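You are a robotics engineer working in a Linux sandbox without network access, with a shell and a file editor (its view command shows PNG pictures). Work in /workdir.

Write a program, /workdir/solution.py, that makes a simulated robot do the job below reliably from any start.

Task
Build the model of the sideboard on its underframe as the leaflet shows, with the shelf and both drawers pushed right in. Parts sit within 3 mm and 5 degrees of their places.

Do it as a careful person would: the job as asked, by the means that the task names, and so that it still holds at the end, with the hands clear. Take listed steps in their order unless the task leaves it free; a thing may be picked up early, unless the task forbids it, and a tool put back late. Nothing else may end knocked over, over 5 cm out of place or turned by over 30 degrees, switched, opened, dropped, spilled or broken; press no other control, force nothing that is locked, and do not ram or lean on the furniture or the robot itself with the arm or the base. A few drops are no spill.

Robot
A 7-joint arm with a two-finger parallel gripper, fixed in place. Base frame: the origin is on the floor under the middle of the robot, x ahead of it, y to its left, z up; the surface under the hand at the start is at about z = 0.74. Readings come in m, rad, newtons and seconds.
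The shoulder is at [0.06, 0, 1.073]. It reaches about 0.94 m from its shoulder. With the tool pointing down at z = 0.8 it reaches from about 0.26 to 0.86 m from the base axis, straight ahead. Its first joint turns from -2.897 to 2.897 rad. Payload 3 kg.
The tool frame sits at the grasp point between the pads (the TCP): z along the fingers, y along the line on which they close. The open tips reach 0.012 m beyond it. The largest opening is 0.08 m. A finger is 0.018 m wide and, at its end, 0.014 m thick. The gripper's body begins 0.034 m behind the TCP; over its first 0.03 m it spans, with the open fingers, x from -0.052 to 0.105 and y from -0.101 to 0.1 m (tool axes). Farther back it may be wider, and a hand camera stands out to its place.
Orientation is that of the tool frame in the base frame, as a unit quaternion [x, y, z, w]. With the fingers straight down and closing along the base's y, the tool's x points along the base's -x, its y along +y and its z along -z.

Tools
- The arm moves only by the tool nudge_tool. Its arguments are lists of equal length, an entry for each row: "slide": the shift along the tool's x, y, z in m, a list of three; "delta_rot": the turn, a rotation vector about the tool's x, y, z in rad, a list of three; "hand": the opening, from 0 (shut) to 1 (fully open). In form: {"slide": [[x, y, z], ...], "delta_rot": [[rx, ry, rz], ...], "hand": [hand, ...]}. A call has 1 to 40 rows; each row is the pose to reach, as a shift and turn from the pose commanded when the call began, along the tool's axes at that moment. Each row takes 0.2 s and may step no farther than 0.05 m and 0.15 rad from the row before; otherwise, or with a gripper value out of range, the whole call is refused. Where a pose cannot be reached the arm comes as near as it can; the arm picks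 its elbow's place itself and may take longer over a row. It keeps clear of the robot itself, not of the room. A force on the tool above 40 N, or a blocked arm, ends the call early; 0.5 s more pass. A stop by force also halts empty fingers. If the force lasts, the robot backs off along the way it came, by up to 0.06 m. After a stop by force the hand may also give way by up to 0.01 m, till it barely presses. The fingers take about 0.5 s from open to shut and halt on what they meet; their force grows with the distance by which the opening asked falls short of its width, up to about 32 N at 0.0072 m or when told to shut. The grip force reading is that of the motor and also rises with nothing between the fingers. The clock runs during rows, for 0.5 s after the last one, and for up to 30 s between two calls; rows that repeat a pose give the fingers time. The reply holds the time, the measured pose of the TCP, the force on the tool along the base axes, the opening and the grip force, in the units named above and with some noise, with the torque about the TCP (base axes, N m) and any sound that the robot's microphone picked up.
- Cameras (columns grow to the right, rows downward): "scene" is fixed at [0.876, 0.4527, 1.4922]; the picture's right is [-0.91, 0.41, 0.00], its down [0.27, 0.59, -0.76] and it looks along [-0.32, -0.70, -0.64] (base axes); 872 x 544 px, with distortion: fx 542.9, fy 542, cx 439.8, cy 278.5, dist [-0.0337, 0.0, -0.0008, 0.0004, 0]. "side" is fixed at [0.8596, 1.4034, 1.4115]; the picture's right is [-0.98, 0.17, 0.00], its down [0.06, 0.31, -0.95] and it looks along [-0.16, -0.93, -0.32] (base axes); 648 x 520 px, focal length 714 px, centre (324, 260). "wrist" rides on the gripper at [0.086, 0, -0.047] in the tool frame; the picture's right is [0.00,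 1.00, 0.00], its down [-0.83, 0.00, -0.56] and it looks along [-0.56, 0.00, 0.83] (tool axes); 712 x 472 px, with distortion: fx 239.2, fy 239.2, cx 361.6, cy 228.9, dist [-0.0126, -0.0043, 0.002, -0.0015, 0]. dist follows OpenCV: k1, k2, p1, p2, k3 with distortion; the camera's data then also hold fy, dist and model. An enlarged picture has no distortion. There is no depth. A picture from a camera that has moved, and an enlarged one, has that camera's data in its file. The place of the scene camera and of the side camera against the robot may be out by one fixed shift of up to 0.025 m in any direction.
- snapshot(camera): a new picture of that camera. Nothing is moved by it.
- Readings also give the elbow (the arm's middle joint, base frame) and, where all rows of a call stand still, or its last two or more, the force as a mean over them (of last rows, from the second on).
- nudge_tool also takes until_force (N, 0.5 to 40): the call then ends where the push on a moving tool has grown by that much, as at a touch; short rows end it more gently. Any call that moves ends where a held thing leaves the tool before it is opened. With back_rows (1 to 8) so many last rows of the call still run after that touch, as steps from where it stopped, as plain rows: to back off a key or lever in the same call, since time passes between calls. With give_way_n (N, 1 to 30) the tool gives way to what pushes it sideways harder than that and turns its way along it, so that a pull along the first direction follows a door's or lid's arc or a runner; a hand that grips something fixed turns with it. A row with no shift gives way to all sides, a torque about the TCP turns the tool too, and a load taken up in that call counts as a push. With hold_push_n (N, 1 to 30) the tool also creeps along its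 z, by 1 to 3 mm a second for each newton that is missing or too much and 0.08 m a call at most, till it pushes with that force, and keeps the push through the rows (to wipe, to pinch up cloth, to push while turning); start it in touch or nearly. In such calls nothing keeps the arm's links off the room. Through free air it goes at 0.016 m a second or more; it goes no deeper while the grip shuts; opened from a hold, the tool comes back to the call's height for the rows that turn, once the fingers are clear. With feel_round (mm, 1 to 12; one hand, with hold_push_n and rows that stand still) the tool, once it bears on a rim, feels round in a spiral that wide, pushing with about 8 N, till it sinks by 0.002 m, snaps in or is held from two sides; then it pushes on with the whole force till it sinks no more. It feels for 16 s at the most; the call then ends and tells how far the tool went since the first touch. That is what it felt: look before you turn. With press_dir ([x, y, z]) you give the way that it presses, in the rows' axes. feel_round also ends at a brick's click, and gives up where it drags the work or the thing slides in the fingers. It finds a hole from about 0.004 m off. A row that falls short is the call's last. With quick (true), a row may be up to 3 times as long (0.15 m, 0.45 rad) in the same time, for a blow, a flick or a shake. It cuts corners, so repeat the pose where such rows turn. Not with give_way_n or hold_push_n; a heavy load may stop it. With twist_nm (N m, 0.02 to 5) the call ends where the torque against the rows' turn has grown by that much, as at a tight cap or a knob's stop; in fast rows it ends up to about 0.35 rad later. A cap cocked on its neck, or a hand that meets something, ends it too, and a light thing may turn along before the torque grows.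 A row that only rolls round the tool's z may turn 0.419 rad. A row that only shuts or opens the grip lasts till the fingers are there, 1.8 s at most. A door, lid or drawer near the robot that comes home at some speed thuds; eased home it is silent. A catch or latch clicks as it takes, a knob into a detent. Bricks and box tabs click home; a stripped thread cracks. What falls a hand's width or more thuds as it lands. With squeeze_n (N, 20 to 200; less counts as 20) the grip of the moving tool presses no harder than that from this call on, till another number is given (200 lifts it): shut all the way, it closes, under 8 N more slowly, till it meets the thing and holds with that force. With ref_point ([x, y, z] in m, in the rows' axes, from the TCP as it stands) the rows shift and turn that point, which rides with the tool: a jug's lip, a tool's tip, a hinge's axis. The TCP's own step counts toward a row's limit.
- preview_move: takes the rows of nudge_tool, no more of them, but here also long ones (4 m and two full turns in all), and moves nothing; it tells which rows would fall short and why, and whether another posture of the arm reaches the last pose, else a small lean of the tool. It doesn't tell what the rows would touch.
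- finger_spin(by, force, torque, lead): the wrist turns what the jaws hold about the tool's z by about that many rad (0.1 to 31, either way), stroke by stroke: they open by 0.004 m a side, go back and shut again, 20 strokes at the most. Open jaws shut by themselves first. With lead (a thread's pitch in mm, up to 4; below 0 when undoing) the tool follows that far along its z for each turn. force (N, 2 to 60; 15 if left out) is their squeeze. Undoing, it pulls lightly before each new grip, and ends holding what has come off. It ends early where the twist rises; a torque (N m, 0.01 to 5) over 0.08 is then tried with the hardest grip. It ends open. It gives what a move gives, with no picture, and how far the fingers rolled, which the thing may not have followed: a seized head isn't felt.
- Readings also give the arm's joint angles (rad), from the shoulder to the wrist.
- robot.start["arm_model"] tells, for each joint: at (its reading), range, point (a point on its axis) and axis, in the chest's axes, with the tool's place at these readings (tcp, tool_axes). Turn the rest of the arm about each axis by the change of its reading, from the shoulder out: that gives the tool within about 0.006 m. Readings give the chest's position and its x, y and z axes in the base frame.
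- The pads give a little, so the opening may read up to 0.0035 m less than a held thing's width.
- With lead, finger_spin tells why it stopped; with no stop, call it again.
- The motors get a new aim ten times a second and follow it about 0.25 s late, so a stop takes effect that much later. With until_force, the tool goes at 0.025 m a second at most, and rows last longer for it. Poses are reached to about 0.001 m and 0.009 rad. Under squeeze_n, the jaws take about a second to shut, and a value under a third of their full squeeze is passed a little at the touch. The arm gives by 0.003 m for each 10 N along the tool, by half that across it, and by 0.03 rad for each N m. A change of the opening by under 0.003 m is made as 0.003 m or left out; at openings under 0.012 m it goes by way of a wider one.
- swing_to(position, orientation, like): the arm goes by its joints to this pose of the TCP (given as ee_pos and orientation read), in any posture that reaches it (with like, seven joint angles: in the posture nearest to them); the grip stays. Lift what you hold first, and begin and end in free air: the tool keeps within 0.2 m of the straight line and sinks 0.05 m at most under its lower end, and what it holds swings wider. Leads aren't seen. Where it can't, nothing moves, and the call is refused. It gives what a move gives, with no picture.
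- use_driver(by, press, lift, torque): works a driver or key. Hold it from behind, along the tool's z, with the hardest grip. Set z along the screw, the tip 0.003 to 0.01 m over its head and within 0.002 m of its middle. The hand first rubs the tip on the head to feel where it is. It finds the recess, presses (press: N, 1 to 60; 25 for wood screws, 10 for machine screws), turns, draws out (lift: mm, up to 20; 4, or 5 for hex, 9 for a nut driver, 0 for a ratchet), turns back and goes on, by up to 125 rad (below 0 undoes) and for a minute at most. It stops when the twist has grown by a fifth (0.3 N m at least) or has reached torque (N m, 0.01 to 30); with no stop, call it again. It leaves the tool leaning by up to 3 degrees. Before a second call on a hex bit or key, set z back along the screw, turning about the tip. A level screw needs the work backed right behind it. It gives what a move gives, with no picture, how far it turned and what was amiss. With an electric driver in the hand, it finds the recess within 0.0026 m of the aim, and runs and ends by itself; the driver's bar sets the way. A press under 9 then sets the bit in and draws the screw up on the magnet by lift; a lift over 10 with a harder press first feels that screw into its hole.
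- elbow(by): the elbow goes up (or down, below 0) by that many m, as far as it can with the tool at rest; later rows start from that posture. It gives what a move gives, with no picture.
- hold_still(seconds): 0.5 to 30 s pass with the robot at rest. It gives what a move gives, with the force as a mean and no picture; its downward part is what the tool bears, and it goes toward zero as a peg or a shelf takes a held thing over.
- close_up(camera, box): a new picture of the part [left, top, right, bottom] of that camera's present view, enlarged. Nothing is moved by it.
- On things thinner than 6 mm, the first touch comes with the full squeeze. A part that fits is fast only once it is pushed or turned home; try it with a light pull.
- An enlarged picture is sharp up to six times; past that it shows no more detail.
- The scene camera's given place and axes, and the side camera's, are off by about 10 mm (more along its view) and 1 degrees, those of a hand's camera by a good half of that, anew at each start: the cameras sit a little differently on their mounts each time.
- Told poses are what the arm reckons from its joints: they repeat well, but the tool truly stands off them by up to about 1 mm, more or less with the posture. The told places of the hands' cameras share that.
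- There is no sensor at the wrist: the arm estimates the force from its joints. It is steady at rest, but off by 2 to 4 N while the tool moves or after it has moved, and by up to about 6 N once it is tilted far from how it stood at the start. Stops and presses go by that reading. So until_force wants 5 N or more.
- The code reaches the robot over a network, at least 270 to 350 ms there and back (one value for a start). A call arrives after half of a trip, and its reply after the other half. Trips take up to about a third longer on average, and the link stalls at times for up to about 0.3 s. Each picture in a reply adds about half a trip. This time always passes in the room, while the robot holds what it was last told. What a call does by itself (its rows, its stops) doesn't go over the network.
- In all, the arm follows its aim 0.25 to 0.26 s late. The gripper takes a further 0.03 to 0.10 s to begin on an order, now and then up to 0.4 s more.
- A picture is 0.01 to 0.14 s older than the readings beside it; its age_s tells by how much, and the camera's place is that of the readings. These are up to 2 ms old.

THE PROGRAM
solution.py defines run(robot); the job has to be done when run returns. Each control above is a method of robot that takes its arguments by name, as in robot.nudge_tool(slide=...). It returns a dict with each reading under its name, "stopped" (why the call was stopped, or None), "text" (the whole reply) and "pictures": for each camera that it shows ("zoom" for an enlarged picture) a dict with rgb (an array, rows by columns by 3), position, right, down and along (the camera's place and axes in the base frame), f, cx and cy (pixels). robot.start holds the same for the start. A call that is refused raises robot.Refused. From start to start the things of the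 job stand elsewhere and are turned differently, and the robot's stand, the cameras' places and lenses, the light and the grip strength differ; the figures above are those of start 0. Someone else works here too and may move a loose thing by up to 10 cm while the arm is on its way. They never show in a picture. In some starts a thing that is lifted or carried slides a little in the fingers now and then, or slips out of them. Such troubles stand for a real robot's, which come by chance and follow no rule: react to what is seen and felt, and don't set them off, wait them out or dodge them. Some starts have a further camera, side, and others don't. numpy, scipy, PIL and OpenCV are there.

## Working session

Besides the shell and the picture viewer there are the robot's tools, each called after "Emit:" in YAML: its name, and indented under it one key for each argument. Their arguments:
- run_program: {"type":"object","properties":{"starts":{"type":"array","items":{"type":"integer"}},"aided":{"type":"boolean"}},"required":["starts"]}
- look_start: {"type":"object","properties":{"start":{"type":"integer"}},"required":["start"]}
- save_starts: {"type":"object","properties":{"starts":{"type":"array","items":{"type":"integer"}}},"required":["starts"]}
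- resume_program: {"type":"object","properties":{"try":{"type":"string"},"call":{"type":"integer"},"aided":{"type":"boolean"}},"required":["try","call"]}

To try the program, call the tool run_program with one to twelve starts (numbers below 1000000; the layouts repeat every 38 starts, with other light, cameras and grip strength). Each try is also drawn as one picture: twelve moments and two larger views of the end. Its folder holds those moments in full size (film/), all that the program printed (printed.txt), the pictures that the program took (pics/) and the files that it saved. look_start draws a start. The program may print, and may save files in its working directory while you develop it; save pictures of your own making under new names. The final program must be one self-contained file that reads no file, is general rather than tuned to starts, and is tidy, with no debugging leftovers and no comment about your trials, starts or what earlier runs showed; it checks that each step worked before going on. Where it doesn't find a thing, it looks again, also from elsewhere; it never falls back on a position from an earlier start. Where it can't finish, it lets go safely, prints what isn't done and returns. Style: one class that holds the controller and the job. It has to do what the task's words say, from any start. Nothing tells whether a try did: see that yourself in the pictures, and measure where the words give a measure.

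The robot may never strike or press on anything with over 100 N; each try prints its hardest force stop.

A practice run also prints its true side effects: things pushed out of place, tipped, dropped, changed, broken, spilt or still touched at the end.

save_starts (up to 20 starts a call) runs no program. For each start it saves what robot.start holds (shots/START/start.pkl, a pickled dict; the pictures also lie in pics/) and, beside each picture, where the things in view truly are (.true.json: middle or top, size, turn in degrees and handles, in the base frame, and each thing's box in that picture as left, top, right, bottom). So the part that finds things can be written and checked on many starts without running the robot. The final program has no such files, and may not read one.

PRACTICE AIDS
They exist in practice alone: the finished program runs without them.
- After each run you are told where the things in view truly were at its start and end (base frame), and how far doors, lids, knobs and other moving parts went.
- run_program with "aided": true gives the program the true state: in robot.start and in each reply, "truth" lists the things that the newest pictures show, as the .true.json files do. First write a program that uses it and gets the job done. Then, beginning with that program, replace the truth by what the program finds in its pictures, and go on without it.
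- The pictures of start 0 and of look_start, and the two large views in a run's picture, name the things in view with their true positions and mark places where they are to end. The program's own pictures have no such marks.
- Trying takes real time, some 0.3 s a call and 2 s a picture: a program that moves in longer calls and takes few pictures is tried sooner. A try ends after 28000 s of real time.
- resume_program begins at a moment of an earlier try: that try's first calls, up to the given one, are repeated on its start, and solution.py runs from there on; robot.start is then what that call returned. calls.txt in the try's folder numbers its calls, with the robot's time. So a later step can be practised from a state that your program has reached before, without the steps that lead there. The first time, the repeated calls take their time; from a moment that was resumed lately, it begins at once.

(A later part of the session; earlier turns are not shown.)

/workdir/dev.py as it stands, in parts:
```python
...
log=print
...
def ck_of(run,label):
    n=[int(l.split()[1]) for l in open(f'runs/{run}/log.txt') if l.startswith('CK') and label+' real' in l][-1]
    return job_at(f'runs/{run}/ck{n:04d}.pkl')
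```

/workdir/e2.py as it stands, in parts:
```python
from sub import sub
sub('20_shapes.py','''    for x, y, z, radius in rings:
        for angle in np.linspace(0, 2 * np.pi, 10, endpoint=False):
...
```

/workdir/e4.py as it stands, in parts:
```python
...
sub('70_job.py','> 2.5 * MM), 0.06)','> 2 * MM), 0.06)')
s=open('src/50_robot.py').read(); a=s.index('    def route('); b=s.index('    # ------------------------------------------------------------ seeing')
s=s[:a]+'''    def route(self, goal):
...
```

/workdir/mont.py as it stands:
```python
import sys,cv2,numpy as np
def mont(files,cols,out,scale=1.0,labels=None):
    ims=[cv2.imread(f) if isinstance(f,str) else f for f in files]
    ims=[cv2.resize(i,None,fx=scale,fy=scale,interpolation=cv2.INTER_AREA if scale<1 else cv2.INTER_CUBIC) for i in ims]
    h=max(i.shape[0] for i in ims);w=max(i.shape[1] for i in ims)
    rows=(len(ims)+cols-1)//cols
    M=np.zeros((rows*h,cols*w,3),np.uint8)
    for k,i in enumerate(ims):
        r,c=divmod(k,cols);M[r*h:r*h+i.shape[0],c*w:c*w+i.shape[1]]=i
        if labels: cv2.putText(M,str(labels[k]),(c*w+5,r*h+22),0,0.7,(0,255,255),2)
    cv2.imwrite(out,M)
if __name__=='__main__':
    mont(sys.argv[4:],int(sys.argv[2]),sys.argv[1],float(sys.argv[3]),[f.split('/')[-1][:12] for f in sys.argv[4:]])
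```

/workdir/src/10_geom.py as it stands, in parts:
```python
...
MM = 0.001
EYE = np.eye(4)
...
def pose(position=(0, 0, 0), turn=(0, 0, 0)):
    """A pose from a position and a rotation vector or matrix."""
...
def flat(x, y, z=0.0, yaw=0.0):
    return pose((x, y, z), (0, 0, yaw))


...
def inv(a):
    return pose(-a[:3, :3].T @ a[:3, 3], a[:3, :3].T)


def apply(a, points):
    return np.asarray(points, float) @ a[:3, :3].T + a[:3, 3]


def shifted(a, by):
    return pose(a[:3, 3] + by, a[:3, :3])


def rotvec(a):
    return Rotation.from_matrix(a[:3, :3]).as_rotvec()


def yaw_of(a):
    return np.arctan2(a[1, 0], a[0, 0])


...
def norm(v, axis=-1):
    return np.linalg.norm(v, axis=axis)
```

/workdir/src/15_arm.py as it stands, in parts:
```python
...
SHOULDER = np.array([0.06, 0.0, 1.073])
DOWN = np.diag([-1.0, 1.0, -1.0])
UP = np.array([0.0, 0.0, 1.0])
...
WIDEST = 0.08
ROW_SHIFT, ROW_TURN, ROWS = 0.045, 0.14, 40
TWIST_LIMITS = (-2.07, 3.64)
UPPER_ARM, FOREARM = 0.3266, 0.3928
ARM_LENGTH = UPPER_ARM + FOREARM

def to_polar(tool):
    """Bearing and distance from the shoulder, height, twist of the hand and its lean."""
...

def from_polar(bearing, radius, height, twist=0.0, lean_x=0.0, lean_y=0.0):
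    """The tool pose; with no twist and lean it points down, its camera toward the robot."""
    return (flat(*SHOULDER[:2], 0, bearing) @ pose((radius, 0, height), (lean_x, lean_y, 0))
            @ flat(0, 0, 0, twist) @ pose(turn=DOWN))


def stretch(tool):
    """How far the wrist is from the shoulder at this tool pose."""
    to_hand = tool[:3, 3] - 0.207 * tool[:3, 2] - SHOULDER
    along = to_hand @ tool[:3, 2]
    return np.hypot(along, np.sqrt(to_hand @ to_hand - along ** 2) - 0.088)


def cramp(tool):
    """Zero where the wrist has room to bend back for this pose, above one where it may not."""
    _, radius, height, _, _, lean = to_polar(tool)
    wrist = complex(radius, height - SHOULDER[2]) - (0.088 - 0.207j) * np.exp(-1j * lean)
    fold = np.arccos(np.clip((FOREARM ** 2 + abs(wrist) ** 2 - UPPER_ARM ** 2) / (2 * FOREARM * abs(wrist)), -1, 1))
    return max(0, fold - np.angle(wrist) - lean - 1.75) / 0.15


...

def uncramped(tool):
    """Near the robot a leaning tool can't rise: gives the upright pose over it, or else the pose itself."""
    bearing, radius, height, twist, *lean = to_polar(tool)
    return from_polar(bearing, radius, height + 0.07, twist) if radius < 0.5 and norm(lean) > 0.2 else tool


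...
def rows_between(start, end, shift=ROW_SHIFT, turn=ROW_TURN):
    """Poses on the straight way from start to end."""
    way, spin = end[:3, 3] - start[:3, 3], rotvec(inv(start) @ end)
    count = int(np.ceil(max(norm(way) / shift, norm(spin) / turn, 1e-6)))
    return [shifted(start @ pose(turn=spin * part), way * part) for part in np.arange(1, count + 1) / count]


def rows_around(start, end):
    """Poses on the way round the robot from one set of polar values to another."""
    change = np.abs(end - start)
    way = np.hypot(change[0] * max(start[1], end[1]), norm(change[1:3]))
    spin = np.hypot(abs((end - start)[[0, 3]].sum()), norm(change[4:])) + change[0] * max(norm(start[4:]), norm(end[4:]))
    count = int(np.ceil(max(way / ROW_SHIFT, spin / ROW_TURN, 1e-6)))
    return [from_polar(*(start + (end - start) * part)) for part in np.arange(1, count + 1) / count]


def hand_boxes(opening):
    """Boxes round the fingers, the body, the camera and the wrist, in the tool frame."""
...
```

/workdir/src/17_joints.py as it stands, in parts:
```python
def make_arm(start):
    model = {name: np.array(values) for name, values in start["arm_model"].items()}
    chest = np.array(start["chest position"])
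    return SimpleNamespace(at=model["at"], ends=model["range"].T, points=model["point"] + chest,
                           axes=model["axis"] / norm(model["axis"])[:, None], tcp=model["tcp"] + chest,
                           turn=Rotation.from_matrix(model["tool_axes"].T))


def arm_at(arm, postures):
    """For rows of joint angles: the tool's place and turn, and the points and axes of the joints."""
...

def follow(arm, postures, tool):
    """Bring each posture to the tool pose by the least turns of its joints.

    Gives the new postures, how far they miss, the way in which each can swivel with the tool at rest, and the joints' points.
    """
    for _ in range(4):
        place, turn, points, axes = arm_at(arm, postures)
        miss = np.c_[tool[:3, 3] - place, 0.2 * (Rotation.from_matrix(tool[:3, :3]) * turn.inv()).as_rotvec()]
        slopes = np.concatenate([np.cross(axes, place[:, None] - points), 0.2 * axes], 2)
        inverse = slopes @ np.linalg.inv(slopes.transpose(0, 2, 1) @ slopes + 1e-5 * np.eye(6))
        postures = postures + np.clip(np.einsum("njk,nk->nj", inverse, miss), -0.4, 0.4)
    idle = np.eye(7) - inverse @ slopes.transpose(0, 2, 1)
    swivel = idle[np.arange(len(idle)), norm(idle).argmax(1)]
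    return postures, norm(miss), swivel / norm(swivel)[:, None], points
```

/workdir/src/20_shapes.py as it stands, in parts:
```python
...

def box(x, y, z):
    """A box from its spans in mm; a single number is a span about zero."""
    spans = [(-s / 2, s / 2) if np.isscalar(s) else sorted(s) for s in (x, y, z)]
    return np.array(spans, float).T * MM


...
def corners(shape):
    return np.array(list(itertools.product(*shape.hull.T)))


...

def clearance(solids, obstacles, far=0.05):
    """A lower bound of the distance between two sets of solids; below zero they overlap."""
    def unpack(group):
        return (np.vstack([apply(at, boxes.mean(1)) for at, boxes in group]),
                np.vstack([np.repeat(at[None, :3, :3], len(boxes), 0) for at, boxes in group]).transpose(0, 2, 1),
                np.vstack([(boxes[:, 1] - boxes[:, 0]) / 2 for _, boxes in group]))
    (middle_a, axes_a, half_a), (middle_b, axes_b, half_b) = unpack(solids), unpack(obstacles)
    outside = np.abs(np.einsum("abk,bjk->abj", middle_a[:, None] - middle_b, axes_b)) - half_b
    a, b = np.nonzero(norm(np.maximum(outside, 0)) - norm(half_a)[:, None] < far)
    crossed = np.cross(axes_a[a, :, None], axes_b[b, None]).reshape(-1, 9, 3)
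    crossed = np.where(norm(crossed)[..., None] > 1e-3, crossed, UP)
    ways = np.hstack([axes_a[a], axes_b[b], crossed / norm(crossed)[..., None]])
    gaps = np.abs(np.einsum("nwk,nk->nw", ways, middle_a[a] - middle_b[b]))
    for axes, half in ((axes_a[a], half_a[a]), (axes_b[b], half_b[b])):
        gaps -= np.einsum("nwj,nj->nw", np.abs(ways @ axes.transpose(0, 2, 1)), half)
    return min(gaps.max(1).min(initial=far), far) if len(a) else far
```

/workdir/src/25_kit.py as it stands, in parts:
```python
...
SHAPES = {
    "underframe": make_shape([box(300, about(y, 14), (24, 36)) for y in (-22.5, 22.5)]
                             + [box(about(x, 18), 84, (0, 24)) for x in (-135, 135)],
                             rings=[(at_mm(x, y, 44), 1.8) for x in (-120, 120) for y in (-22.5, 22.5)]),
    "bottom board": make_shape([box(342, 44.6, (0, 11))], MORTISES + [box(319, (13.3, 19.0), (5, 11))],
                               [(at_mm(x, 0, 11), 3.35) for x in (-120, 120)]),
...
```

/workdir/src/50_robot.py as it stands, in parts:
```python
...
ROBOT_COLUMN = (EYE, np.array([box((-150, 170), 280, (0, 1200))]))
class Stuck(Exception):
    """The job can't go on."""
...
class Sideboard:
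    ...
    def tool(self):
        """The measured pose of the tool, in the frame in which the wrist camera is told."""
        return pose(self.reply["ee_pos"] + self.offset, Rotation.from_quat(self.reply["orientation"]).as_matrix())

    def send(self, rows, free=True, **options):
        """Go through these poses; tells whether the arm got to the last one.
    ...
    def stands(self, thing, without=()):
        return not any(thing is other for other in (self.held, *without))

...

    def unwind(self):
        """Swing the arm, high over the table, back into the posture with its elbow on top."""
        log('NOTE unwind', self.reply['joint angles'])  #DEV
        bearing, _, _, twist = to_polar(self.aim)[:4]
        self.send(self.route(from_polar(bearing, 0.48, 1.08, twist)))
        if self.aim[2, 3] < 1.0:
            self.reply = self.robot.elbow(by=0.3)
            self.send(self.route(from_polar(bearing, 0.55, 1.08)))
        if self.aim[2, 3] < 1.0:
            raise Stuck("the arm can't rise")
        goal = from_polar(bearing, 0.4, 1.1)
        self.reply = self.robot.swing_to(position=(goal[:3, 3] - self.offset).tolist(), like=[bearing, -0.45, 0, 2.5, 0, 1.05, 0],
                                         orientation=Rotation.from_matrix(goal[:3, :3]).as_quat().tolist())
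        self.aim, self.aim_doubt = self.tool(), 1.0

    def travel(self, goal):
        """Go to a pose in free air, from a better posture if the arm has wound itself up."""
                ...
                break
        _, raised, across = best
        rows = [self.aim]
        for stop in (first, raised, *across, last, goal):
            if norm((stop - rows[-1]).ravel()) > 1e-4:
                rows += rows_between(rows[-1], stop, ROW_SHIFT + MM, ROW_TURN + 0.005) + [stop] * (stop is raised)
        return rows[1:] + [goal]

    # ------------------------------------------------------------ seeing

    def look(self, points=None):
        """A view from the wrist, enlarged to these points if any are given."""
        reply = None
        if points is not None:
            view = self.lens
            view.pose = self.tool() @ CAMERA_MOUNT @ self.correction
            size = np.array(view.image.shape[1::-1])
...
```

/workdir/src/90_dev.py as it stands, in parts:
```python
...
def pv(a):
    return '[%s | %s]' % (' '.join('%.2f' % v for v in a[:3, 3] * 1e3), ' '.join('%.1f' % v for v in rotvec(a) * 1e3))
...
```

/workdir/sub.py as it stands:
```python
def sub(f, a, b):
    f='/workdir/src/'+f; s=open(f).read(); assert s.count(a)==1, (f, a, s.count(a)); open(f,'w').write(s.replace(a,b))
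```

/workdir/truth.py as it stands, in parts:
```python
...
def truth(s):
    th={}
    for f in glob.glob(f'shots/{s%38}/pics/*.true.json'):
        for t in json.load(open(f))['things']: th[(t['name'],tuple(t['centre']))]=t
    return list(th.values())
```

```bash
cd /workdir; cat truth.py; cat sub.py; ls shots | wc -l; ls v | head -30; python3 - <<'E'
import pickle,json,glob
s=pickle.load(open('shots/0/start.pkl','rb'))
for k,v in s['arm_model'].items(): print(k,v)
for f in sorted(glob.glob('shots/17/pics/*.true.json'))[:1]:
    d=json.load(open(f))
    print(f, type(d))
    for t in (d if isinstance(d,list) else d.get('things',d)): print(str(t)[:260])
E
```

```text
import json,glob,numpy as np
def truth(s):
    th={}
    for f in glob.glob(f'shots/{s%38}/pics/*.true.json'):
        for t in json.load(open(f))['things']: th[(t['name'],tuple(t['centre']))]=t
    return list(th.values())
def sub(f, a, b):
    f='/workdir/src/'+f; s=open(f).read(); assert s.count(a)==1, (f, a, s.count(a)); open(f,'w').write(s.replace(a,b))
38
a.png
b.png
c.png
l1
l2
o0
things0.pkl
things1.pkl
things13.pkl
things15.pkl
things19.pkl
things2.pkl
things21.pkl
things24.pkl
things29.pkl
things31.pkl
things33.pkl
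things35.pkl
things6.pkl
things9.pkl
top0.png
top1.png
top13.png
top15.png
top19.png
top2.png
top21.png
top24.png
top29.png
top31.png
at [0.21049, -0.52011, -1.00374, 2.43055, -0.49969, 1.06797, -0.46967]
range [[-2.86234, 2.86234], [-1.72788, 1.72788], [-2.86234, 2.86234], [0.10472, 3.03687], [-2.86234, 2.86234], [-0.57596, 3.12414], [-3.64774, 2.07694]]
point [[0.06, 0.0, 0.0], [0.06, 0.0, 0.0], [-0.0936, -0.0328, 0.2742], [-0.0414, -0.0928, 0.2962], [0.2717, -0.296, 0.174], [0.2717, -0.296, 0.174], [0.3501, -0.3357, 0.0669]]
axis [[0.0, 0.0, 1.0], [-0.209, 0.9779, 0.0], [-0.486, -0.1039, 0.8678], [0.6035, 0.6783, 0.4192], [0.7808, -0.396, -0.4833], [0.4522, 0.8919, -0.0003], [-0.0016, 0.0005, -1.0]]
slides [False, False, False, False, False, False, False]
tcp [0.3499, -0.3357, -0.0331]
tool_axes [[-1.0, -0.0005, 0.0016], [-0.0005, 1.0, 0.0005], [-0.0016, 0.0005, -1.0]]
shots/17/pics/000_scene.true.json <class 'dict'>
{'name': 'model underframe', 'centre': [0.68, 0.014, 0.762], 'size': [0.3, 0.084, 0.044], 'yaw': -97.0, 'tilt': 0, 'foot_top_z': [0.74, 0.784], 'box': [400, 212, 494, 319]}
{'name': 'bottom board', 'centre': [0.517, 0.217, 0.746], 'size': [0.342, 0.045, 0.011], 'yaw': -90.0, 'tilt': 0, 'foot_top_z': [0.74, 0.751], 'box': [436, 295, 519, 443]}
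{'name': 'top board', 'centre': [0.422, 0.268, 0.746], 'size': [0.348, 0.045, 0.011], 'yaw': -90.0, 'tilt': 0, 'foot_top_z': [0.74, 0.751], 'box': [471, 326, 553, 492]}
{'name': 'bottom board', 'centre': [0.531, -0.199, 0.746], 'size': [0.342, 0.045, 0.011], 'yaw': 87.0, 'tilt': 0, 'foot_top_z': [0.74, 0.751], 'box': [503, 178, 569, 277]}
{'name': 'top board', 'centre': [0.431, -0.196, 0.745], 'size': [0.348, 0.045, 0.011], 'yaw': 83.0, 'tilt': 0, 'foot_top_z': [0.74, 0.751], 'box': [538, 218, 583, 291]}
{'name': 'upright', 'centre': [0.645, 0.443, 0.801], 'size': [0.007, 0.09, 0.107], 'yaw': 178.0, 'tilt': 0, 'foot_top_z': [0.748, 0.855], 'box': [351, 394, 386, 454]}
{'name': 'upright', 'centre': [0.68, 0.442, 0.801], 'size': [0.007, 0.09, 0.107], 'yaw': 178.0, 'tilt': 0, 'foot_top_z': [0.748, 0.855], 'box': [333, 385, 370, 445]}
{'name': 'grooved upright', 'centre': [0.575, 0.445, 0.801], 'size': [0.007, 0.09, 0.107], 'yaw': 178.0, 'tilt': 0, 'foot_top_z': [0.748, 0.855], 'box': [387, 410, 418, 472]}
{'name': 'grooved upright', 'centre': [0.61, 0.444, 0.801], 'size': [0.007, 0.09, 0.107], 'yaw': 178.0, 'tilt': 0, 'foot_top_z': [0.748, 0.855], 'box': [369, 402, 401, 463]}
{'name': 'upright', 'centre': [0.715, 0.441, 0.801], 'size': [0.007, 0.09, 0.107], 'yaw': 178.0, 'tilt': 0, 'foot_top_z': [0.748, 0.855], 'box': [316, 378, 353, 437]}
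{'name': 'wide back panel', 'centre': [0.7, -0.36, 0.795], 'size': [0.077, 0.005, 0.094], 'yaw': -95.0, 'tilt': 0, 'foot_top_z': [0.748, 0.842], 'box': [491, 130, 509, 170]}
{'name': 'narrow back panel', 'centre': [0.735, -0.363, 0.795], 'size': [0.07, 0.005, 0.094], 'yaw': -95.0, 'tilt': 0, 'foot_top_z': [0.748, 0.842], 'box': [480, 127, 496, 165]}
{'name': 'narrow back panel', 'centre': [0.77, -0.367, 0.795], 'size': [0.07, 0.005, 0.094], 'yaw': -95.0, 'tilt': 0, 'foot_top_z': [0.748, 0.842], 'box': [469, 123, 484, 161]}
{'name': 'wide back panel', 'centre': [0.805, -0.37, 0.795], 'size': [0.077, 0.005, 0.094], 'yaw': -95.0, 'tilt': 0, 'foot_top_z': [0.748, 0.842], 'box': [458, 118, 473, 157]}
{'name': 'striped model door', 'centre': [0.63, -0.353, 0.795], 'size': [0.077, 0.005, 0.094], 'yaw': -95.0, 'tilt': 0, 'foot_top_z': [0.748, 0.842], 'box': [514, 139, 533, 181]}
{'name': 'striped model door', 'centre': [0.665, -0.357, 0.795], 'size': [0.077, 0.005, 0.094], 'yaw': -95.0, 'tilt': 0, 'foot_top_z': [0.748, 0.842], 'box': [502, 135, 521, 177]}
```

```bash
cd /workdir; for s in 33 10 3 12 29; do echo == $s; grep -n "MISS\|NOTE unwind\|refused\|Stopped" runs/026_start$s/log.txt | cut -c1-230 | head -6; tail -2 runs/026_start$s/printed.txt | cut -c1-200; done
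```

```text
== 33
14:NOTE unwind [-1.745, -0.71, 1.339, 2.107, 0.719, 1.307, 0.977]
533: 309 t598 send n28  err [-0.32 -0.11 138.33 | 1.6 -0.1 -3.6] F[1.4, 0.3, 0.6] q1.3,-1.6,-1.1,3.0,-1.1,1.6,-0.4 w52.2  MISS
535:NOTE unwind [1.299, -1.56, -1.082, 3.035, -1.082, 1.609, -0.401]
537: 312 t610 send n23  err [0.08 0.69 139.13 | -1.1 -3.0 -3.6] F[1.5, 1.5, 2.0] q1.3,-1.6,-1.1,3.0,-1.1,1.6,-0.4 w52.2  MISS
Stopped: the arm doesn't get to where it has to be. Not done: back top board, front top board, shelf, lower drawer, upper drawer.
== 10
626:NOTE unwind [1.765, -0.23, -2.162, 2.587, 1.737, -0.325, -1.468]
627: 354 t658 send n10  err [-47.88 38.46 -171.93 | -132.6 -120.4 7.0] F[-0.1, 1.8, 1.9] q1.9,-0.3,-2.5,2.2,2.7,-0.6,-2.6 w79.7  MISS
629: 356 t661 send n10  err [-102.34 83.04 -163.13 | -127.3 -137.8 -103.8] F[-0.4, 0.4, 0.4] q2.0,-0.2,-2.6,2.2,2.9,-0.6,-2.7 w79.7  MISS
Stopped: the arm can't rise. Not done: lower drawer, upper drawer.
== 3
639:NOTE unwind [1.037, 0.634, -1.339, 2.648, 1.585, 0.367, -0.808]
669: 389 t727 send n22  err [-0.18 0.06 17.69 | 92.0 76.7 -2.2] F[0.0, 0.7, 0.1] q-0.5,0.1,-0.3,2.7,-2.0,0.0,2.1 w69.1 [39.16 -109.49 60.61 | -119.8 0.5 -2.2] MISS
671:NOTE unwind [-0.492, 0.084, -0.264, 2.707, -1.963, 0.023, 2.082]
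Stopped: it found no way there; nothing moved. Not done: lower drawer, upper drawer.
== 12
257:NOTE unwind [-2.082, 0.82, 1.189, 1.874, -0.878, 1.086, 0.098]
629: 357 t665 send n3  err [-3.09 2.04 -6.92 | 40.9 59.8 -0.1] F[-2.2, -0.7, -0.5] q-1.9,0.5,0.9,2.8,0.1,-0.6,-0.7 w74.6 [39.27 -53.90 79.54 | 1157.0 1153.9 -1240.7] MISS
631: 358 t666 send n3  err [-2.89 1.84 -5.82 | 44.1 61.4 -0.8] F[-1.5, 0.6, -1.1] q-1.9,0.5,0.8,2.8,0.0,-0.6,-0.6 w74.6 [39.30 -53.75 80.47 | 1154.3 1152.3 -1243.9] MISS
633: 359 t667 send n3  err [-2.19 1.54 -5.32 | 43.9 54.8 0.1] F[-1.4, -0.5, -1.8] q-1.9,0.5,0.9,2.8,0.0,-0.6,-0.6 w74.6 [38.95 -52.81 81.27 | 1155.9 1159.5 -1243.6] MISS
635: 360 t668 send n3  err [-2.19 0.54 -4.42 | 43.1 52.4 -0.3] F[-1.0, -0.5, -1.0] q-1.9,0.5,0.9,2.8,0.0,-0.6,-0.6 w74.6 [39.75 -52.14 82.30 | 1157.6 1161.7 -1243.3] MISS
637: 361 t669 send n3  err [-2.39 0.24 -3.92 | 43.1 52.4 -0.3] F[-1.7, 0.2, -1.3] q-1.9,0.5,0.9,2.8,0.0,-0.6,-0.6 w74.6 [40.11 -52.12 82.80 | 1157.6 1161.7 -1243.3] MISS
Stopped: row 1 steps farther than a row can; nothing moved. Not done: shelf, lower drawer, upper drawer.
== 29
14:NOTE unwind [-1.054, -0.293, 1.229, 2.143, 0.305, 1.117, 1.274]
159:NOTE unwind [1.297, -0.108, -1.281, 2.529, -0.173, 0.649, 0.168]
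572:NOTE unwind [1.438, -0.428, -1.236, 2.515, -0.55, 0.855, -0.939]
644:NOTE unwind [2.0, 0.749, -1.482, 2.784, 1.744, 0.504, -0.976]
674: 394 t772 send n23  err [-0.25 0.11 30.31 | 3.2 214.8 2.9] F[-1.8, 0.7, -1.1] q-0.3,-0.1,0.9,3.0,1.2,-0.1,-0.7 w69.2 [38.88 -113.34 70.24 | -214.8 -0.4 3.5] MISS
676:NOTE unwind [-0.321, -0.075, 0.862, 2.99, 1.23, -0.099, -0.681]
Stopped: the drawer doesn't go right in. Not done: lower drawer, upper drawer.
```

```bash
cd /workdir; cat > x/m1.py <<'E'
exec(open('dev.py').read())
for s in (3,):
    j=ck_of(f'026_start{s}','surveyed')
    for t in truth(s):
        if 'upright' in t['name'] or 'panel' in t['name'] or 'door' in t['name']: continue
        print({k:v for k,v in t.items() if k not in('box','foot_top_z')})
    for t in j.things:
        if t.base is None: print(t.kind, t.pose[:3,3].round(3), round(np.degrees(yaw_of(t.pose))))
import collections
for s in range(38):
    c=collections.Counter(t['name'] for t in truth(s)); print(s,sum(c.values()),end='; ')
print(c)
E
python3 x/m1.py
```

```text
{'name': 'model underframe', 'centre': [0.487, -0.277, 0.762], 'size': [0.3, 0.084, 0.044], 'yaw': -139.0, 'tilt': 0}
{'name': 'bottom board', 'centre': [0.543, -0.05, 0.746], 'size': [0.342, 0.045, 0.011], 'yaw': -136.0, 'tilt': 0}
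{'name': 'top board', 'centre': [0.478, -0.001, 0.746], 'size': [0.348, 0.045, 0.011], 'yaw': -138.0, 'tilt': 0}
{'name': 'bottom board', 'centre': [0.257, -0.359, 0.746], 'size': [0.342, 0.045, 0.011], 'yaw': 45.0, 'tilt': 0}
{'name': 'top board', 'centre': [0.169, -0.291, 0.746], 'size': [0.348, 0.045, 0.011], 'yaw': -136.0, 'tilt': 0}
bottom board [ 0.54 -0.05  0.74] 44
bottom board [ 0.26 -0.36  0.74] -135
top board [ 0.48 -0.    0.74] -138
top board [ 0.17 -0.29  0.74] -136
underframe [ 0.49 -0.28  0.74] -139
upright rack [ 0.79 -0.01  0.74] -50
panel rack [ 0.31 -0.64  0.74] -39
drawer [ 0.69 -0.26  0.74] -167
drawer [ 0.31 -0.45  0.74] 134
leaflet [ 0.65 -0.44  0.74] -133
0 16; 1 16; 2 16; 3 16; 4 16; 5 16; 6 16; 7 16; 8 16; 9 16; 10 16; 11 16; 12 16; 13 16; 14 16; 15 16; 16 16; 17 16; 18 16; 19 16; 20 16; 21 16; 22 16; 23 16; 24 16; 25 16; 26 16; 27 16; 28 16; 29 16; 30 16; 31 16; 32 16; 33 16; 34 16; 35 16; 36 16; 37 16; Counter({'upright': 3, 'bottom board': 2, 'top board': 2, 'grooved upright': 2, 'wide back panel': 2, 'narrow back panel': 2, 'striped model door': 2, 'model underframe': 1})
```

```bash
cd /workdir; cat > x/m2.py <<'E'
exec(open('dev.py').read())
import re
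st=pickle.load(open('shots/0/start.pkl','rb')); arm=make_arm(st)
Q=[];M=[];N=[]
for f in sorted(glob.glob('runs/02[0-7]*/log.txt')):
    for l in open(f):
        m=re.search(r' q([-0-9.,]+) w',l)
        if m and ' send ' in l: Q.append([float(x) for x in m.group(1).split(',')]); M.append('MISS' in l); N.append(f[5:-8]+':'+l.split()[0])
Q=np.array(Q);M=np.array(M)
place,turn,P,A=arm_at(arm,Q)
bar=SHOULDER+np.linspace(-.1,.1,5)[None,:,None]*A[:,1][:,None]
hand=np.stack([P[:,5],P[:,6],(P[:,6]+place)/2],1)
d=norm(hand[:,:,None]-bar[:,None]).min((1,2))
mast=norm(P[:,3,:2]-(-0.15,0.17)); wr=norm(P[:,5,:2]-SHOULDER[:2]); marg=np.minimum(Q-arm.ends[0],arm.ends[1]-Q).min(1)
print(len(Q))
for nm,v in (('bar',d),('mast',mast),('wr',wr),('elbow z',P[:,3,2])):
    o=np.argsort(v[~M])[:8]; print(nm,v[~M][o].round(3), [np.array(N)[~M][k] for k in o[:3]])
for k in np.flatnonzero(M): print(N[k],Q[k],'bar %.3f mast %.3f wr %.3f marg %.2f'%(d[k],mast[k],wr[k],marg[k]))
# deviation of the tool in a joint-space swivel
for q in ([0,-.45,0,2.5,0,1.05,0],[0,.4,0,1.5,0,1.2,0],[-0.5,0.1,-0.3,2.7,-1.0,0.0,1.1]):
  for amt in (0.4,0.6,0.9):
    q0=np.array([q],float); p,t,_,_=arm_at(arm,q0); T=pose(p[0],t.as_matrix()[0]); q1=q0
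    for _ in range(3):
        q1,_,sw,_=follow(arm,q1,T)
        sw=sw*np.sign(sw@(q1-q0+1e-3).T); q1=q1+sw*amt/3
    q1,mi,_,_=follow(arm,q1,T); p2,t2,_,_=arm_at(arm,(q0+q1)/2); print(amt,(q1-q0)[0],((p2-p)*1e3)[0], (t2*t.inv()).magnitude())
E
python3 x/m2.py
```

```text
2759
bar [0.13 0.14 0.14 0.15 0.15 0.16 0.16 0.16] [np.str_('027_start33:25'), np.str_('027_start33:30'), np.str_('026_start10:329')]
mast [0.06 0.11 0.11 0.12 0.12 0.13 0.14 0.14] [np.str_('027_start33:33'), np.str_('026_start11:18'), np.str_('026_start29:12')]
wr [0.2 0.2 0.2 0.2 0.2 0.2 0.2 0.2] [np.str_('025_start0:502'), np.str_('025_start0:522'), np.str_('025_start0:507')]
elbow z [1.08 1.08 1.11 1.11 1.11 1.11 1.11 1.11] [np.str_('024_start0:378'), np.str_('024_start0:379'), np.str_('024_start0:377')]
020_start6:160 [-2.9  0.7  1.8  2.6 -0.8  1.   2.1] bar 0.257 mast 0.297 wr 0.345 marg -0.04
020_start6:161 [-2.9  0.7  1.8  2.6 -0.8  1.   2.1] bar 0.257 mast 0.297 wr 0.345 marg -0.04
021_start0:405 [-2.9  0.5  1.9  2.8 -1.8  0.3  1.4] bar 0.198 mast 0.296 wr 0.288 marg -0.04
022_start0:405 [-2.9  0.5  1.9  2.8 -1.8  0.3  1.4] bar 0.198 mast 0.296 wr 0.288 marg -0.04
024_start0:391 [ 0.7 -0.7 -1.7  2.8 -1.5  0.6  1.1] bar 0.191 mast 0.382 wr 0.287 marg 0.24
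024_start0:392 [ 0.7 -0.7 -1.7  2.8 -1.5  0.6  1.1] bar 0.191 mast 0.382 wr 0.287 marg 0.24
024_start0:394 [ 0.7 -0.5 -1.7  2.8 -1.5  0.4  1.1] bar 0.191 mast 0.364 wr 0.288 marg 0.24
025_start0:435 [-0.7 -0.1  0.2  3.   0.4 -0.1 -0.2] bar 0.221 mast 0.320 wr 0.223 marg 0.04
025_start0:489 [-1.3  0.3 -0.   2.9 -0.  -0.6  0. ] bar 0.257 mast 0.422 wr 0.232 marg -0.02
025_start0:490 [-1.3  0.3 -0.   2.9 -0.  -0.6  0. ] bar 0.257 mast 0.422 wr 0.232 marg -0.02
025_start0:494 [-1.2  0.3 -0.   2.9 -0.  -0.6  0. ] bar 0.257 mast 0.428 wr 0.232 marg -0.02
025_start0:495 [-1.2  0.3 -0.   2.9 -0.  -0.6  0. ] bar 0.257 mast 0.428 wr 0.232 marg -0.02
025_start0:499 [-1.3  0.3  0.   2.9 -0.  -0.6 -0. ] bar 0.257 mast 0.422 wr 0.232 marg -0.02
025_start0:500 [-1.3  0.3  0.   2.9  0.  -0.6 -0. ] bar 0.257 mast 0.422 wr 0.232 marg -0.02
025_start0:504 [-1.3  0.3 -0.   2.9  0.  -0.6  0. ] bar 0.257 mast 0.422 wr 0.232 marg -0.02
025_start0:505 [-1.3  0.3 -0.   2.9  0.  -0.6  0. ] bar 0.257 mast 0.422 wr 0.232 marg -0.02
025_start0:509 [-1.3  0.3 -0.   2.9 -0.  -0.6  0. ] bar 0.257 mast 0.422 wr 0.232 marg -0.02
025_start0:510 [-1.3  0.3 -0.   2.9 -0.  -0.6  0. ] bar 0.257 mast 0.422 wr 0.232 marg -0.02
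025_start0:514 [-1.2  0.3 -0.   2.9 -0.  -0.6  0. ] bar 0.257 mast 0.428 wr 0.232 marg -0.02
025_start0:515 [-1.2  0.3 -0.   2.9 -0.  -0.6  0. ] bar 0.257 mast 0.428 wr 0.232 marg -0.02
025_start0:519 [-1.3  0.3 -0.   2.9 -0.  -0.6  0. ] bar 0.257 mast 0.422 wr 0.232 marg -0.02
025_start0:520 [-1.3  0.3 -0.   2.9 -0.  -0.6  0. ] bar 0.257 mast 0.422 wr 0.232 marg -0.02
025_start0:524 [-1.3  0.3 -0.   2.9 -0.  -0.6  0. ] bar 0.257 mast 0.422 wr 0.232 marg -0.02
025_start0:525 [-1.3  0.3 -0.   2.9 -0.  -0.6  0. ] bar 0.257 mast 0.422 wr 0.232 marg -0.02
025_start0:529 [-1.2  0.3 -0.   2.9 -0.  -0.6  0. ] bar 0.257 mast 0.428 wr 0.232 marg -0.02
025_start0:530 [-1.2  0.3 -0.   2.9 -0.  -0.6  0. ] bar 0.257 mast 0.428 wr 0.232 marg -0.02
026_start10:354 [ 1.9 -0.3 -2.5  2.2  2.7 -0.6 -2.6] bar 0.370 mast 0.431 wr 0.466 marg -0.02
026_start10:356 [ 2.  -0.2 -2.6  2.2  2.9 -0.6 -2.7] bar 0.366 mast 0.408 wr 0.462 marg -0.04
026_start12:357 [-1.9  0.5  0.9  2.8  0.1 -0.6 -0.7] bar 0.220 mast 0.430 wr 0.271 marg -0.02
026_start12:358 [-1.9  0.5  0.8  2.8  0.  -0.6 -0.6] bar 0.229 mast 0.430 wr 0.267 marg -0.02
026_start12:359 [-1.9  0.5  0.9  2.8  0.  -0.6 -0.6] bar 0.220 mast 0.430 wr 0.271 marg -0.02
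026_start12:360 [-1.9  0.5  0.9  2.8  0.  -0.6 -0.6] bar 0.220 mast 0.430 wr 0.271 marg -0.02
026_start12:361 [-1.9  0.5  0.9  2.8  0.  -0.6 -0.6] bar 0.220 mast 0.430 wr 0.271 marg -0.02
026_start12:376 [-2.   0.5  0.9  2.7 -0.  -0.6 -0.6] bar 0.251 mast 0.420 wr 0.308 marg -0.02
026_start29:394 [-0.3 -0.1  0.9  3.   1.2 -0.1 -0.7] bar 0.162 mast 0.273 wr 0.221 marg 0.04
026_start3:389 [-0.5  0.1 -0.3  2.7 -2.   0.   2.1] bar 0.307 mast 0.383 wr 0.320 marg -0.02
026_start33:309 [ 1.3 -1.6 -1.1  3.  -1.1  1.6 -0.4] bar 0.147 mast 0.532 wr 0.201 marg 0.04
026_start33:312 [ 1.3 -1.6 -1.1  3.  -1.1  1.6 -0.4] bar 0.147 mast 0.532 wr 0.201 marg 0.04
027_start33:34 [-0.5 -0.9  0.7  2.8  0.6  1.1 -1.6] bar 0.238 mast 0.058 wr 0.240 marg 0.24
027_start33:35 [-0.5 -0.9  0.7  2.8  0.6  1.1 -1.6] bar 0.238 mast 0.058 wr 0.240 marg 0.24
027_start33:36 [-0.5 -0.9  0.7  2.8  0.6  1.1 -1.6] bar 0.238 mast 0.058 wr 0.240 marg 0.24
027_start33:37 [-0.5 -0.8  0.7  2.8  0.6  1.1 -1.6] bar 0.238 mast 0.083 wr 0.250 marg 0.24
0.4 [-0.27 -0.01  0.25 -0.    0.13  0.01 -0.1 ] [-0.28  0.04  1.52] [0.]
0.6 [-0.4  -0.03  0.37 -0.    0.19  0.02 -0.16] [-0.67  0.13  3.54] [0.01]
0.9 [-0.59 -0.08  0.54 -0.01  0.3   0.04 -0.25] [-1.72  0.45  8.55] [0.01]
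0.4 [-0.24  0.01  0.29 -0.   -0.12  0.01  0.07] [-0.15  0.16 -2.37] [0.]
0.6 [-0.35  0.03  0.43 -0.   -0.19  0.01  0.11] [-0.37  0.58 -5.51] [0.01]
0.9 [-0.51  0.08  0.65 -0.01 -0.3   0.03  0.17] [ -1.     2.11 -13.34] [0.03]
0.4 [ 0.27  0.01 -0.25  0.02  0.13 -0.02 -0.1 ] [ 0.01  0.32 -0.41] [0.]
0.6 [ 0.39  0.01 -0.36  0.03  0.21 -0.03 -0.17] [ 0.14  0.76 -0.9 ] [0.]
0.9 [ 0.54  0.02 -0.48  0.05  0.37 -0.05 -0.3 ] [ 0.81  1.76 -1.75] [0.01]
```

```bash
cd /workdir; cat > x/e_a.py <<'E'
from sub import sub
import re
s=open('src/15_arm.py').read()
def cut(s,name,new=''):
    m=re.search(r'^def %s\(.*?(?=^def |^[A-Z_]+ =|\Z)'%name,s,re.S|re.M); assert m,name
    return s[:m.start()]+new+s[m.end():]
s=cut(s,'from_polar','''def from_polar(*values):
    """The tool pose, or a row of them; with no twist and lean it points down, its camera toward the robot."""
    bearing, radius, height, twist, lean_x, lean_y = np.broadcast_arrays(*values, *[0.0] * (6 - len(values)))
    heading, lean, roll = (Rotation.from_rotvec(turn) for turn in (
        np.multiply.outer(bearing, UP), np.stack([lean_x, lean_y, 0 * lean_x], -1), np.multiply.outer(twist, UP)))
    result = np.zeros(bearing.shape + (4, 4)) + EYE
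    result[..., :3, :3] = (heading * lean * roll).as_matrix() @ DOWN
    result[..., :3, 3] = np.stack([SHOULDER[0] + radius * np.cos(bearing), radius * np.sin(bearing), height], -1)
    return result


''')
s=cut(s,'stretch','''def stretch(tool):
    """How far the wrist is from the shoulder at this tool pose, or at a row of them."""
    to_hand = tool[..., :3, 3] - 0.207 * tool[..., :3, 2] - SHOULDER
    along = (to_hand * tool[..., :3, 2]).sum(-1)
    return np.hypot(along, np.sqrt(norm(to_hand) ** 2 - along ** 2) - 0.088)


''')
s=cut(s,'cramp','''def cramp(polar):
    """Zero where the wrist has room to bend back for these polar values, above one where it may not."""
    _, radius, height, _, _, lean = polar.T
    wrist = radius + 1j * (height - SHOULDER[2]) - (0.088 - 0.207j) * np.exp(-1j * lean)
    fold = np.arccos(np.clip((FOREARM ** 2 + abs(wrist) ** 2 - UPPER_ARM ** 2) / (2 * FOREARM * abs(wrist)), -1, 1))
    return np.maximum(0, fold - np.angle(wrist) - lean - 1.75) / 0.15


''')
s=cut(s,'uncramped')
s=cut(s,'rows_around','''def way_around(start, end):
    """Polar values, a short step apart, on the way round the robot from one set of them to another."""
    change = np.abs(end - start)
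    way = np.hypot(change[0] * max(start[1], end[1]), change[1])
    spin = np.hypot(abs((end - start)[[0, 3]].sum()), norm(change[4:])) + change[0] * max(norm(start[4:]), norm(end[4:]))
    return np.linspace(start, end, 1 + int(np.ceil(max(way / STRIDE, spin / 0.045))))[1:]


''')
s=s.replace("ROW_SHIFT, ROW_TURN, ROWS = 0.045, 0.14, 40\n","ROW_SHIFT, ROW_TURN, ROWS = 0.045, 0.14, 40\nSTRIDE = 0.01\nMAST = np.array([-0.15, 0.17])\n")
open('src/15_arm.py','w').write(s.rstrip()+'\n\n')
s=open('src/17_joints.py').read()
s=s[:s.index('def follow')]+'''def follow(arm, postures, tool):
    """Bring each posture to the tool pose by the least turns of its joints; also gives how each can swivel there."""
    for _ in range(3):
        place, turn, points, axes = arm_at(arm, postures)
        miss = np.c_[tool[:3, 3] - place, 0.2 * (Rotation.from_matrix(tool[:3, :3]) * turn.inv()).as_rotvec()]
        slopes = np.concatenate([np.cross(axes, place[:, None] - points), 0.2 * axes], 2)
        inverse = slopes @ np.linalg.inv(slopes.transpose(0, 2, 1) @ slopes + 1e-5 * np.eye(6))
        postures = postures + np.clip(np.einsum("njk,nk->nj", inverse, miss), -0.4, 0.4)
    idle = np.eye(7) - inverse @ slopes.transpose(0, 2, 1)
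    swivel = idle[np.arange(len(idle)), norm(idle).argmax(1)]
    return postures, swivel / norm(swivel)[:, None]


def discomfort(arm, postures, tool, blocked):
    """High for postures that miss the pose, are wound up, near a joint's end, near the robot or like a blocked one."""
    place, _, points, axes = arm_at(arm, postures)
    elbow, hand = points[:, 3], np.stack([points[:, 5], points[:, 6], (points[:, 6] + place) / 2], 1)
    shoulder = SHOULDER + np.array([[-0.1], [0], [0.1]]) * axes[:, 1, None]
    shortfalls = np.c_[(0.25 - np.minimum(postures - arm.ends[0], arm.ends[1] - postures)) / 0.18,
                       (0.24 - norm(hand[:, :, None] - shoulder[:, None]).min((1, 2))) / 0.08,
                       (0.19 - norm(elbow[:, :2] - MAST)) / 0.07, (1.15 - elbow[:, 2]) / 0.12]
    return ((np.maximum(shortfalls, 0) ** 4).sum(1) + norm(tool[:3, 3] - place) / 0.01 + 0.03 * norm(postures[:, [2, 4]]) ** 2
            + sum(4 * np.exp(-(norm(postures - posture) / 0.4) ** 2) for posture in blocked))


def next_swivel(arm, posture, rows, ahead, blocked):
    """After how many rows the arm should first swivel, and to which posture, to get through them and those ahead."""
    postures, costs, firsts = np.array([posture]), np.zeros(1), [None]
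    stops = [(count, rows[count]) for count in (0, 0, *range(0, len(rows) - 1, 2), len(rows) - 1)]
    for count, row in stops + [(None, row) for row in ahead + (rows + ahead)[-1:] * 4]:
        postures, swivel = follow(arm, postures, row)
        if count is not None:
            turned = follow(arm, np.vstack([postures + 0.6 * swivel, postures - 0.6 * swivel]), row)[0]
            firsts += [first or (count, posture) for first, posture in zip(firsts * 2, turned)]
            postures, costs = np.vstack([postures, turned]), np.r_[costs, costs + 1, costs + 1]
        costs = costs + discomfort(arm, postures, row, blocked)
        order = np.argsort(costs)
        kept = order[np.sort(np.unique(np.rint(postures[order][:, [0, 2]] / 0.2), axis=0, return_index=True)[1])[:30]]
        postures, costs, firsts = postures[kept], costs[kept], [firsts[k] for k in kept]
    return firsts[0] or (len(rows) - 1, None)

'''
open('src/17_joints.py','w').write(s)

sub('20_shapes.py','def clearance(','''def filling(solids, spacing):
    """Points that fill these solids, out to their corners."""
    return np.vstack([apply(at, np.stack(np.meshgrid(*map(np.linspace, low, high, 2 + ((high - low) / spacing).astype(int))), -1).reshape(-1, 3))
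                      for at, boxes in solids for low, high in boxes])


def cells_of(points):
    """The cells of a map of the table under these points."""
    return tuple(np.moveaxis(np.clip(points[..., :2] / MAP_CELL + MAP_SIZE / 2, 0, MAP_SIZE - 1).astype(int), -1, 0))


def height_map(solids, margin):
    """A map of how high these solids reach, each grown sideways by the margin."""
    heights, points = np.zeros((MAP_SIZE, MAP_SIZE), np.float32), filling(solids, 0.012)
    np.maximum.at(heights, cells_of(points), points[:, 2])
    return cv2.dilate(heights, cv2.getStructuringElement(cv2.MORPH_ELLIPSE, (2 * round(margin / MAP_CELL) + 1,) * 2))


def clearance(''')
sub('20_shapes.py','def box(x, y, z):','MAP_CELL, MAP_SIZE = 4 * MM, 560\n\n\ndef box(x, y, z):')
s=open('src/50_robot.py').read()
a=s.index('    def unwind(self)'); b=s.index('    # ------------------------------------------------------------ seeing')
s=s[:a]+'''    def travel(self, goal, *then):
        """Go to a pose in free air, swivelling the arm on the way so that it also gets to the poses after it."""
        ahead = [row for a, b in zip((goal, *then), then) for row in rows_between(a, b)]
        rows, blocked, floor = self.route(goal), [], 0.0
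        for _ in range(30):
            count, posture = next_swivel(self.arm, self.reply["joint angles"], [self.aim] + rows, ahead, blocked)
            if not self.send(rows[:count]):
                blocked.append(self.reply["joint angles"])
                floor += 0.08 * bool(self.reply["stopped"])
                if len(blocked) > 4:
                    break
                rows = self.route(goal, floor)
            elif posture is None:
                return
            else:
                rows = rows[count:] or [goal]
                if not self.swivel(posture):
                    blocked.append(posture)
        if norm(goal[:3, 3] - self.aim[:3, 3]) > 0.04:
            raise Stuck("the arm doesn't get to where it has to be")

    def swivel(self, posture):
        """Change the arm's posture with the tool where it is; tells whether the robot did it."""
        try:
            self.reply = self.robot.swing_to(position=self.reply["ee_pos"], orientation=self.reply["orientation"], like=posture.tolist())
        except self.robot.Refused:
            log('NOTE swivel refused', posture)  #DEV
            return False
        log('     swivel', posture, np.array(self.reply['joint angles']), pv(inv(self.aim) @ self.tool()), self.reply['stopped'] or '')  #DEV
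        self.aim, self.aim_doubt = self.tool(), 1.0
        return norm(posture - self.reply["joint angles"]) < 0.4

    def route(self, goal, floor=0.0):
        """Rows to the goal, clear of all things; a part in the hand goes low and, where it can, over bare table."""
        if norm(goal[:3, 3] - self.aim[:3, 3]) < 0.03 and norm(rotvec(inv(goal) @ self.aim)) < 0.3:
            return rows_between(self.aim, goal) + [goal]
        solids = [(thing.pose, SHAPES[thing.kind].hull[None]) for thing in self.things if self.stands(thing)] + [ROBOT_COLUMN]
        heights = np.maximum(height_map(solids, 0.016) + 0.025, self.table + floor)
        points = filling([(EYE, hand_boxes(max(self.opening, self.reply["gripper_width"])))], 0.02)
        if self.held:
            load = filling([(self.hold, SHAPES[self.held.kind].hull[None])], 0.02)
            points, risks = np.vstack([points, load]), self.risk_map(solids)
        ends = [[to_polar(tool)] + [np.r_[to_polar(shifted(tool, flat(0, 0, 0, yaw_of(tool) + angle)[:3, 0] * 0.13))[:2], to_polar(tool)[2:]]
                                    for angle in np.arange(8) * np.pi / 4] for tool in (self.aim, goal)]
        start, end = ends[0][0], ends[1][0]

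        def way_by(first, last):
            polar = np.vstack([start, way_around(start, first), way_around(first, last), way_around(last, end)])
            polar[:, 2] = 0
            tools = from_polar(*polar.T)
            spots = points @ tools[:, :3, :3].transpose(0, 2, 1) + tools[:, None, :3, 3]
            least = (np.maximum(heights[cells_of(spots)], self.table + 0.045 * (spots is None)) - spots[..., 2]).max(1)
            return least
'''+s[b:]
E
echo
```

```text
(no output)
```

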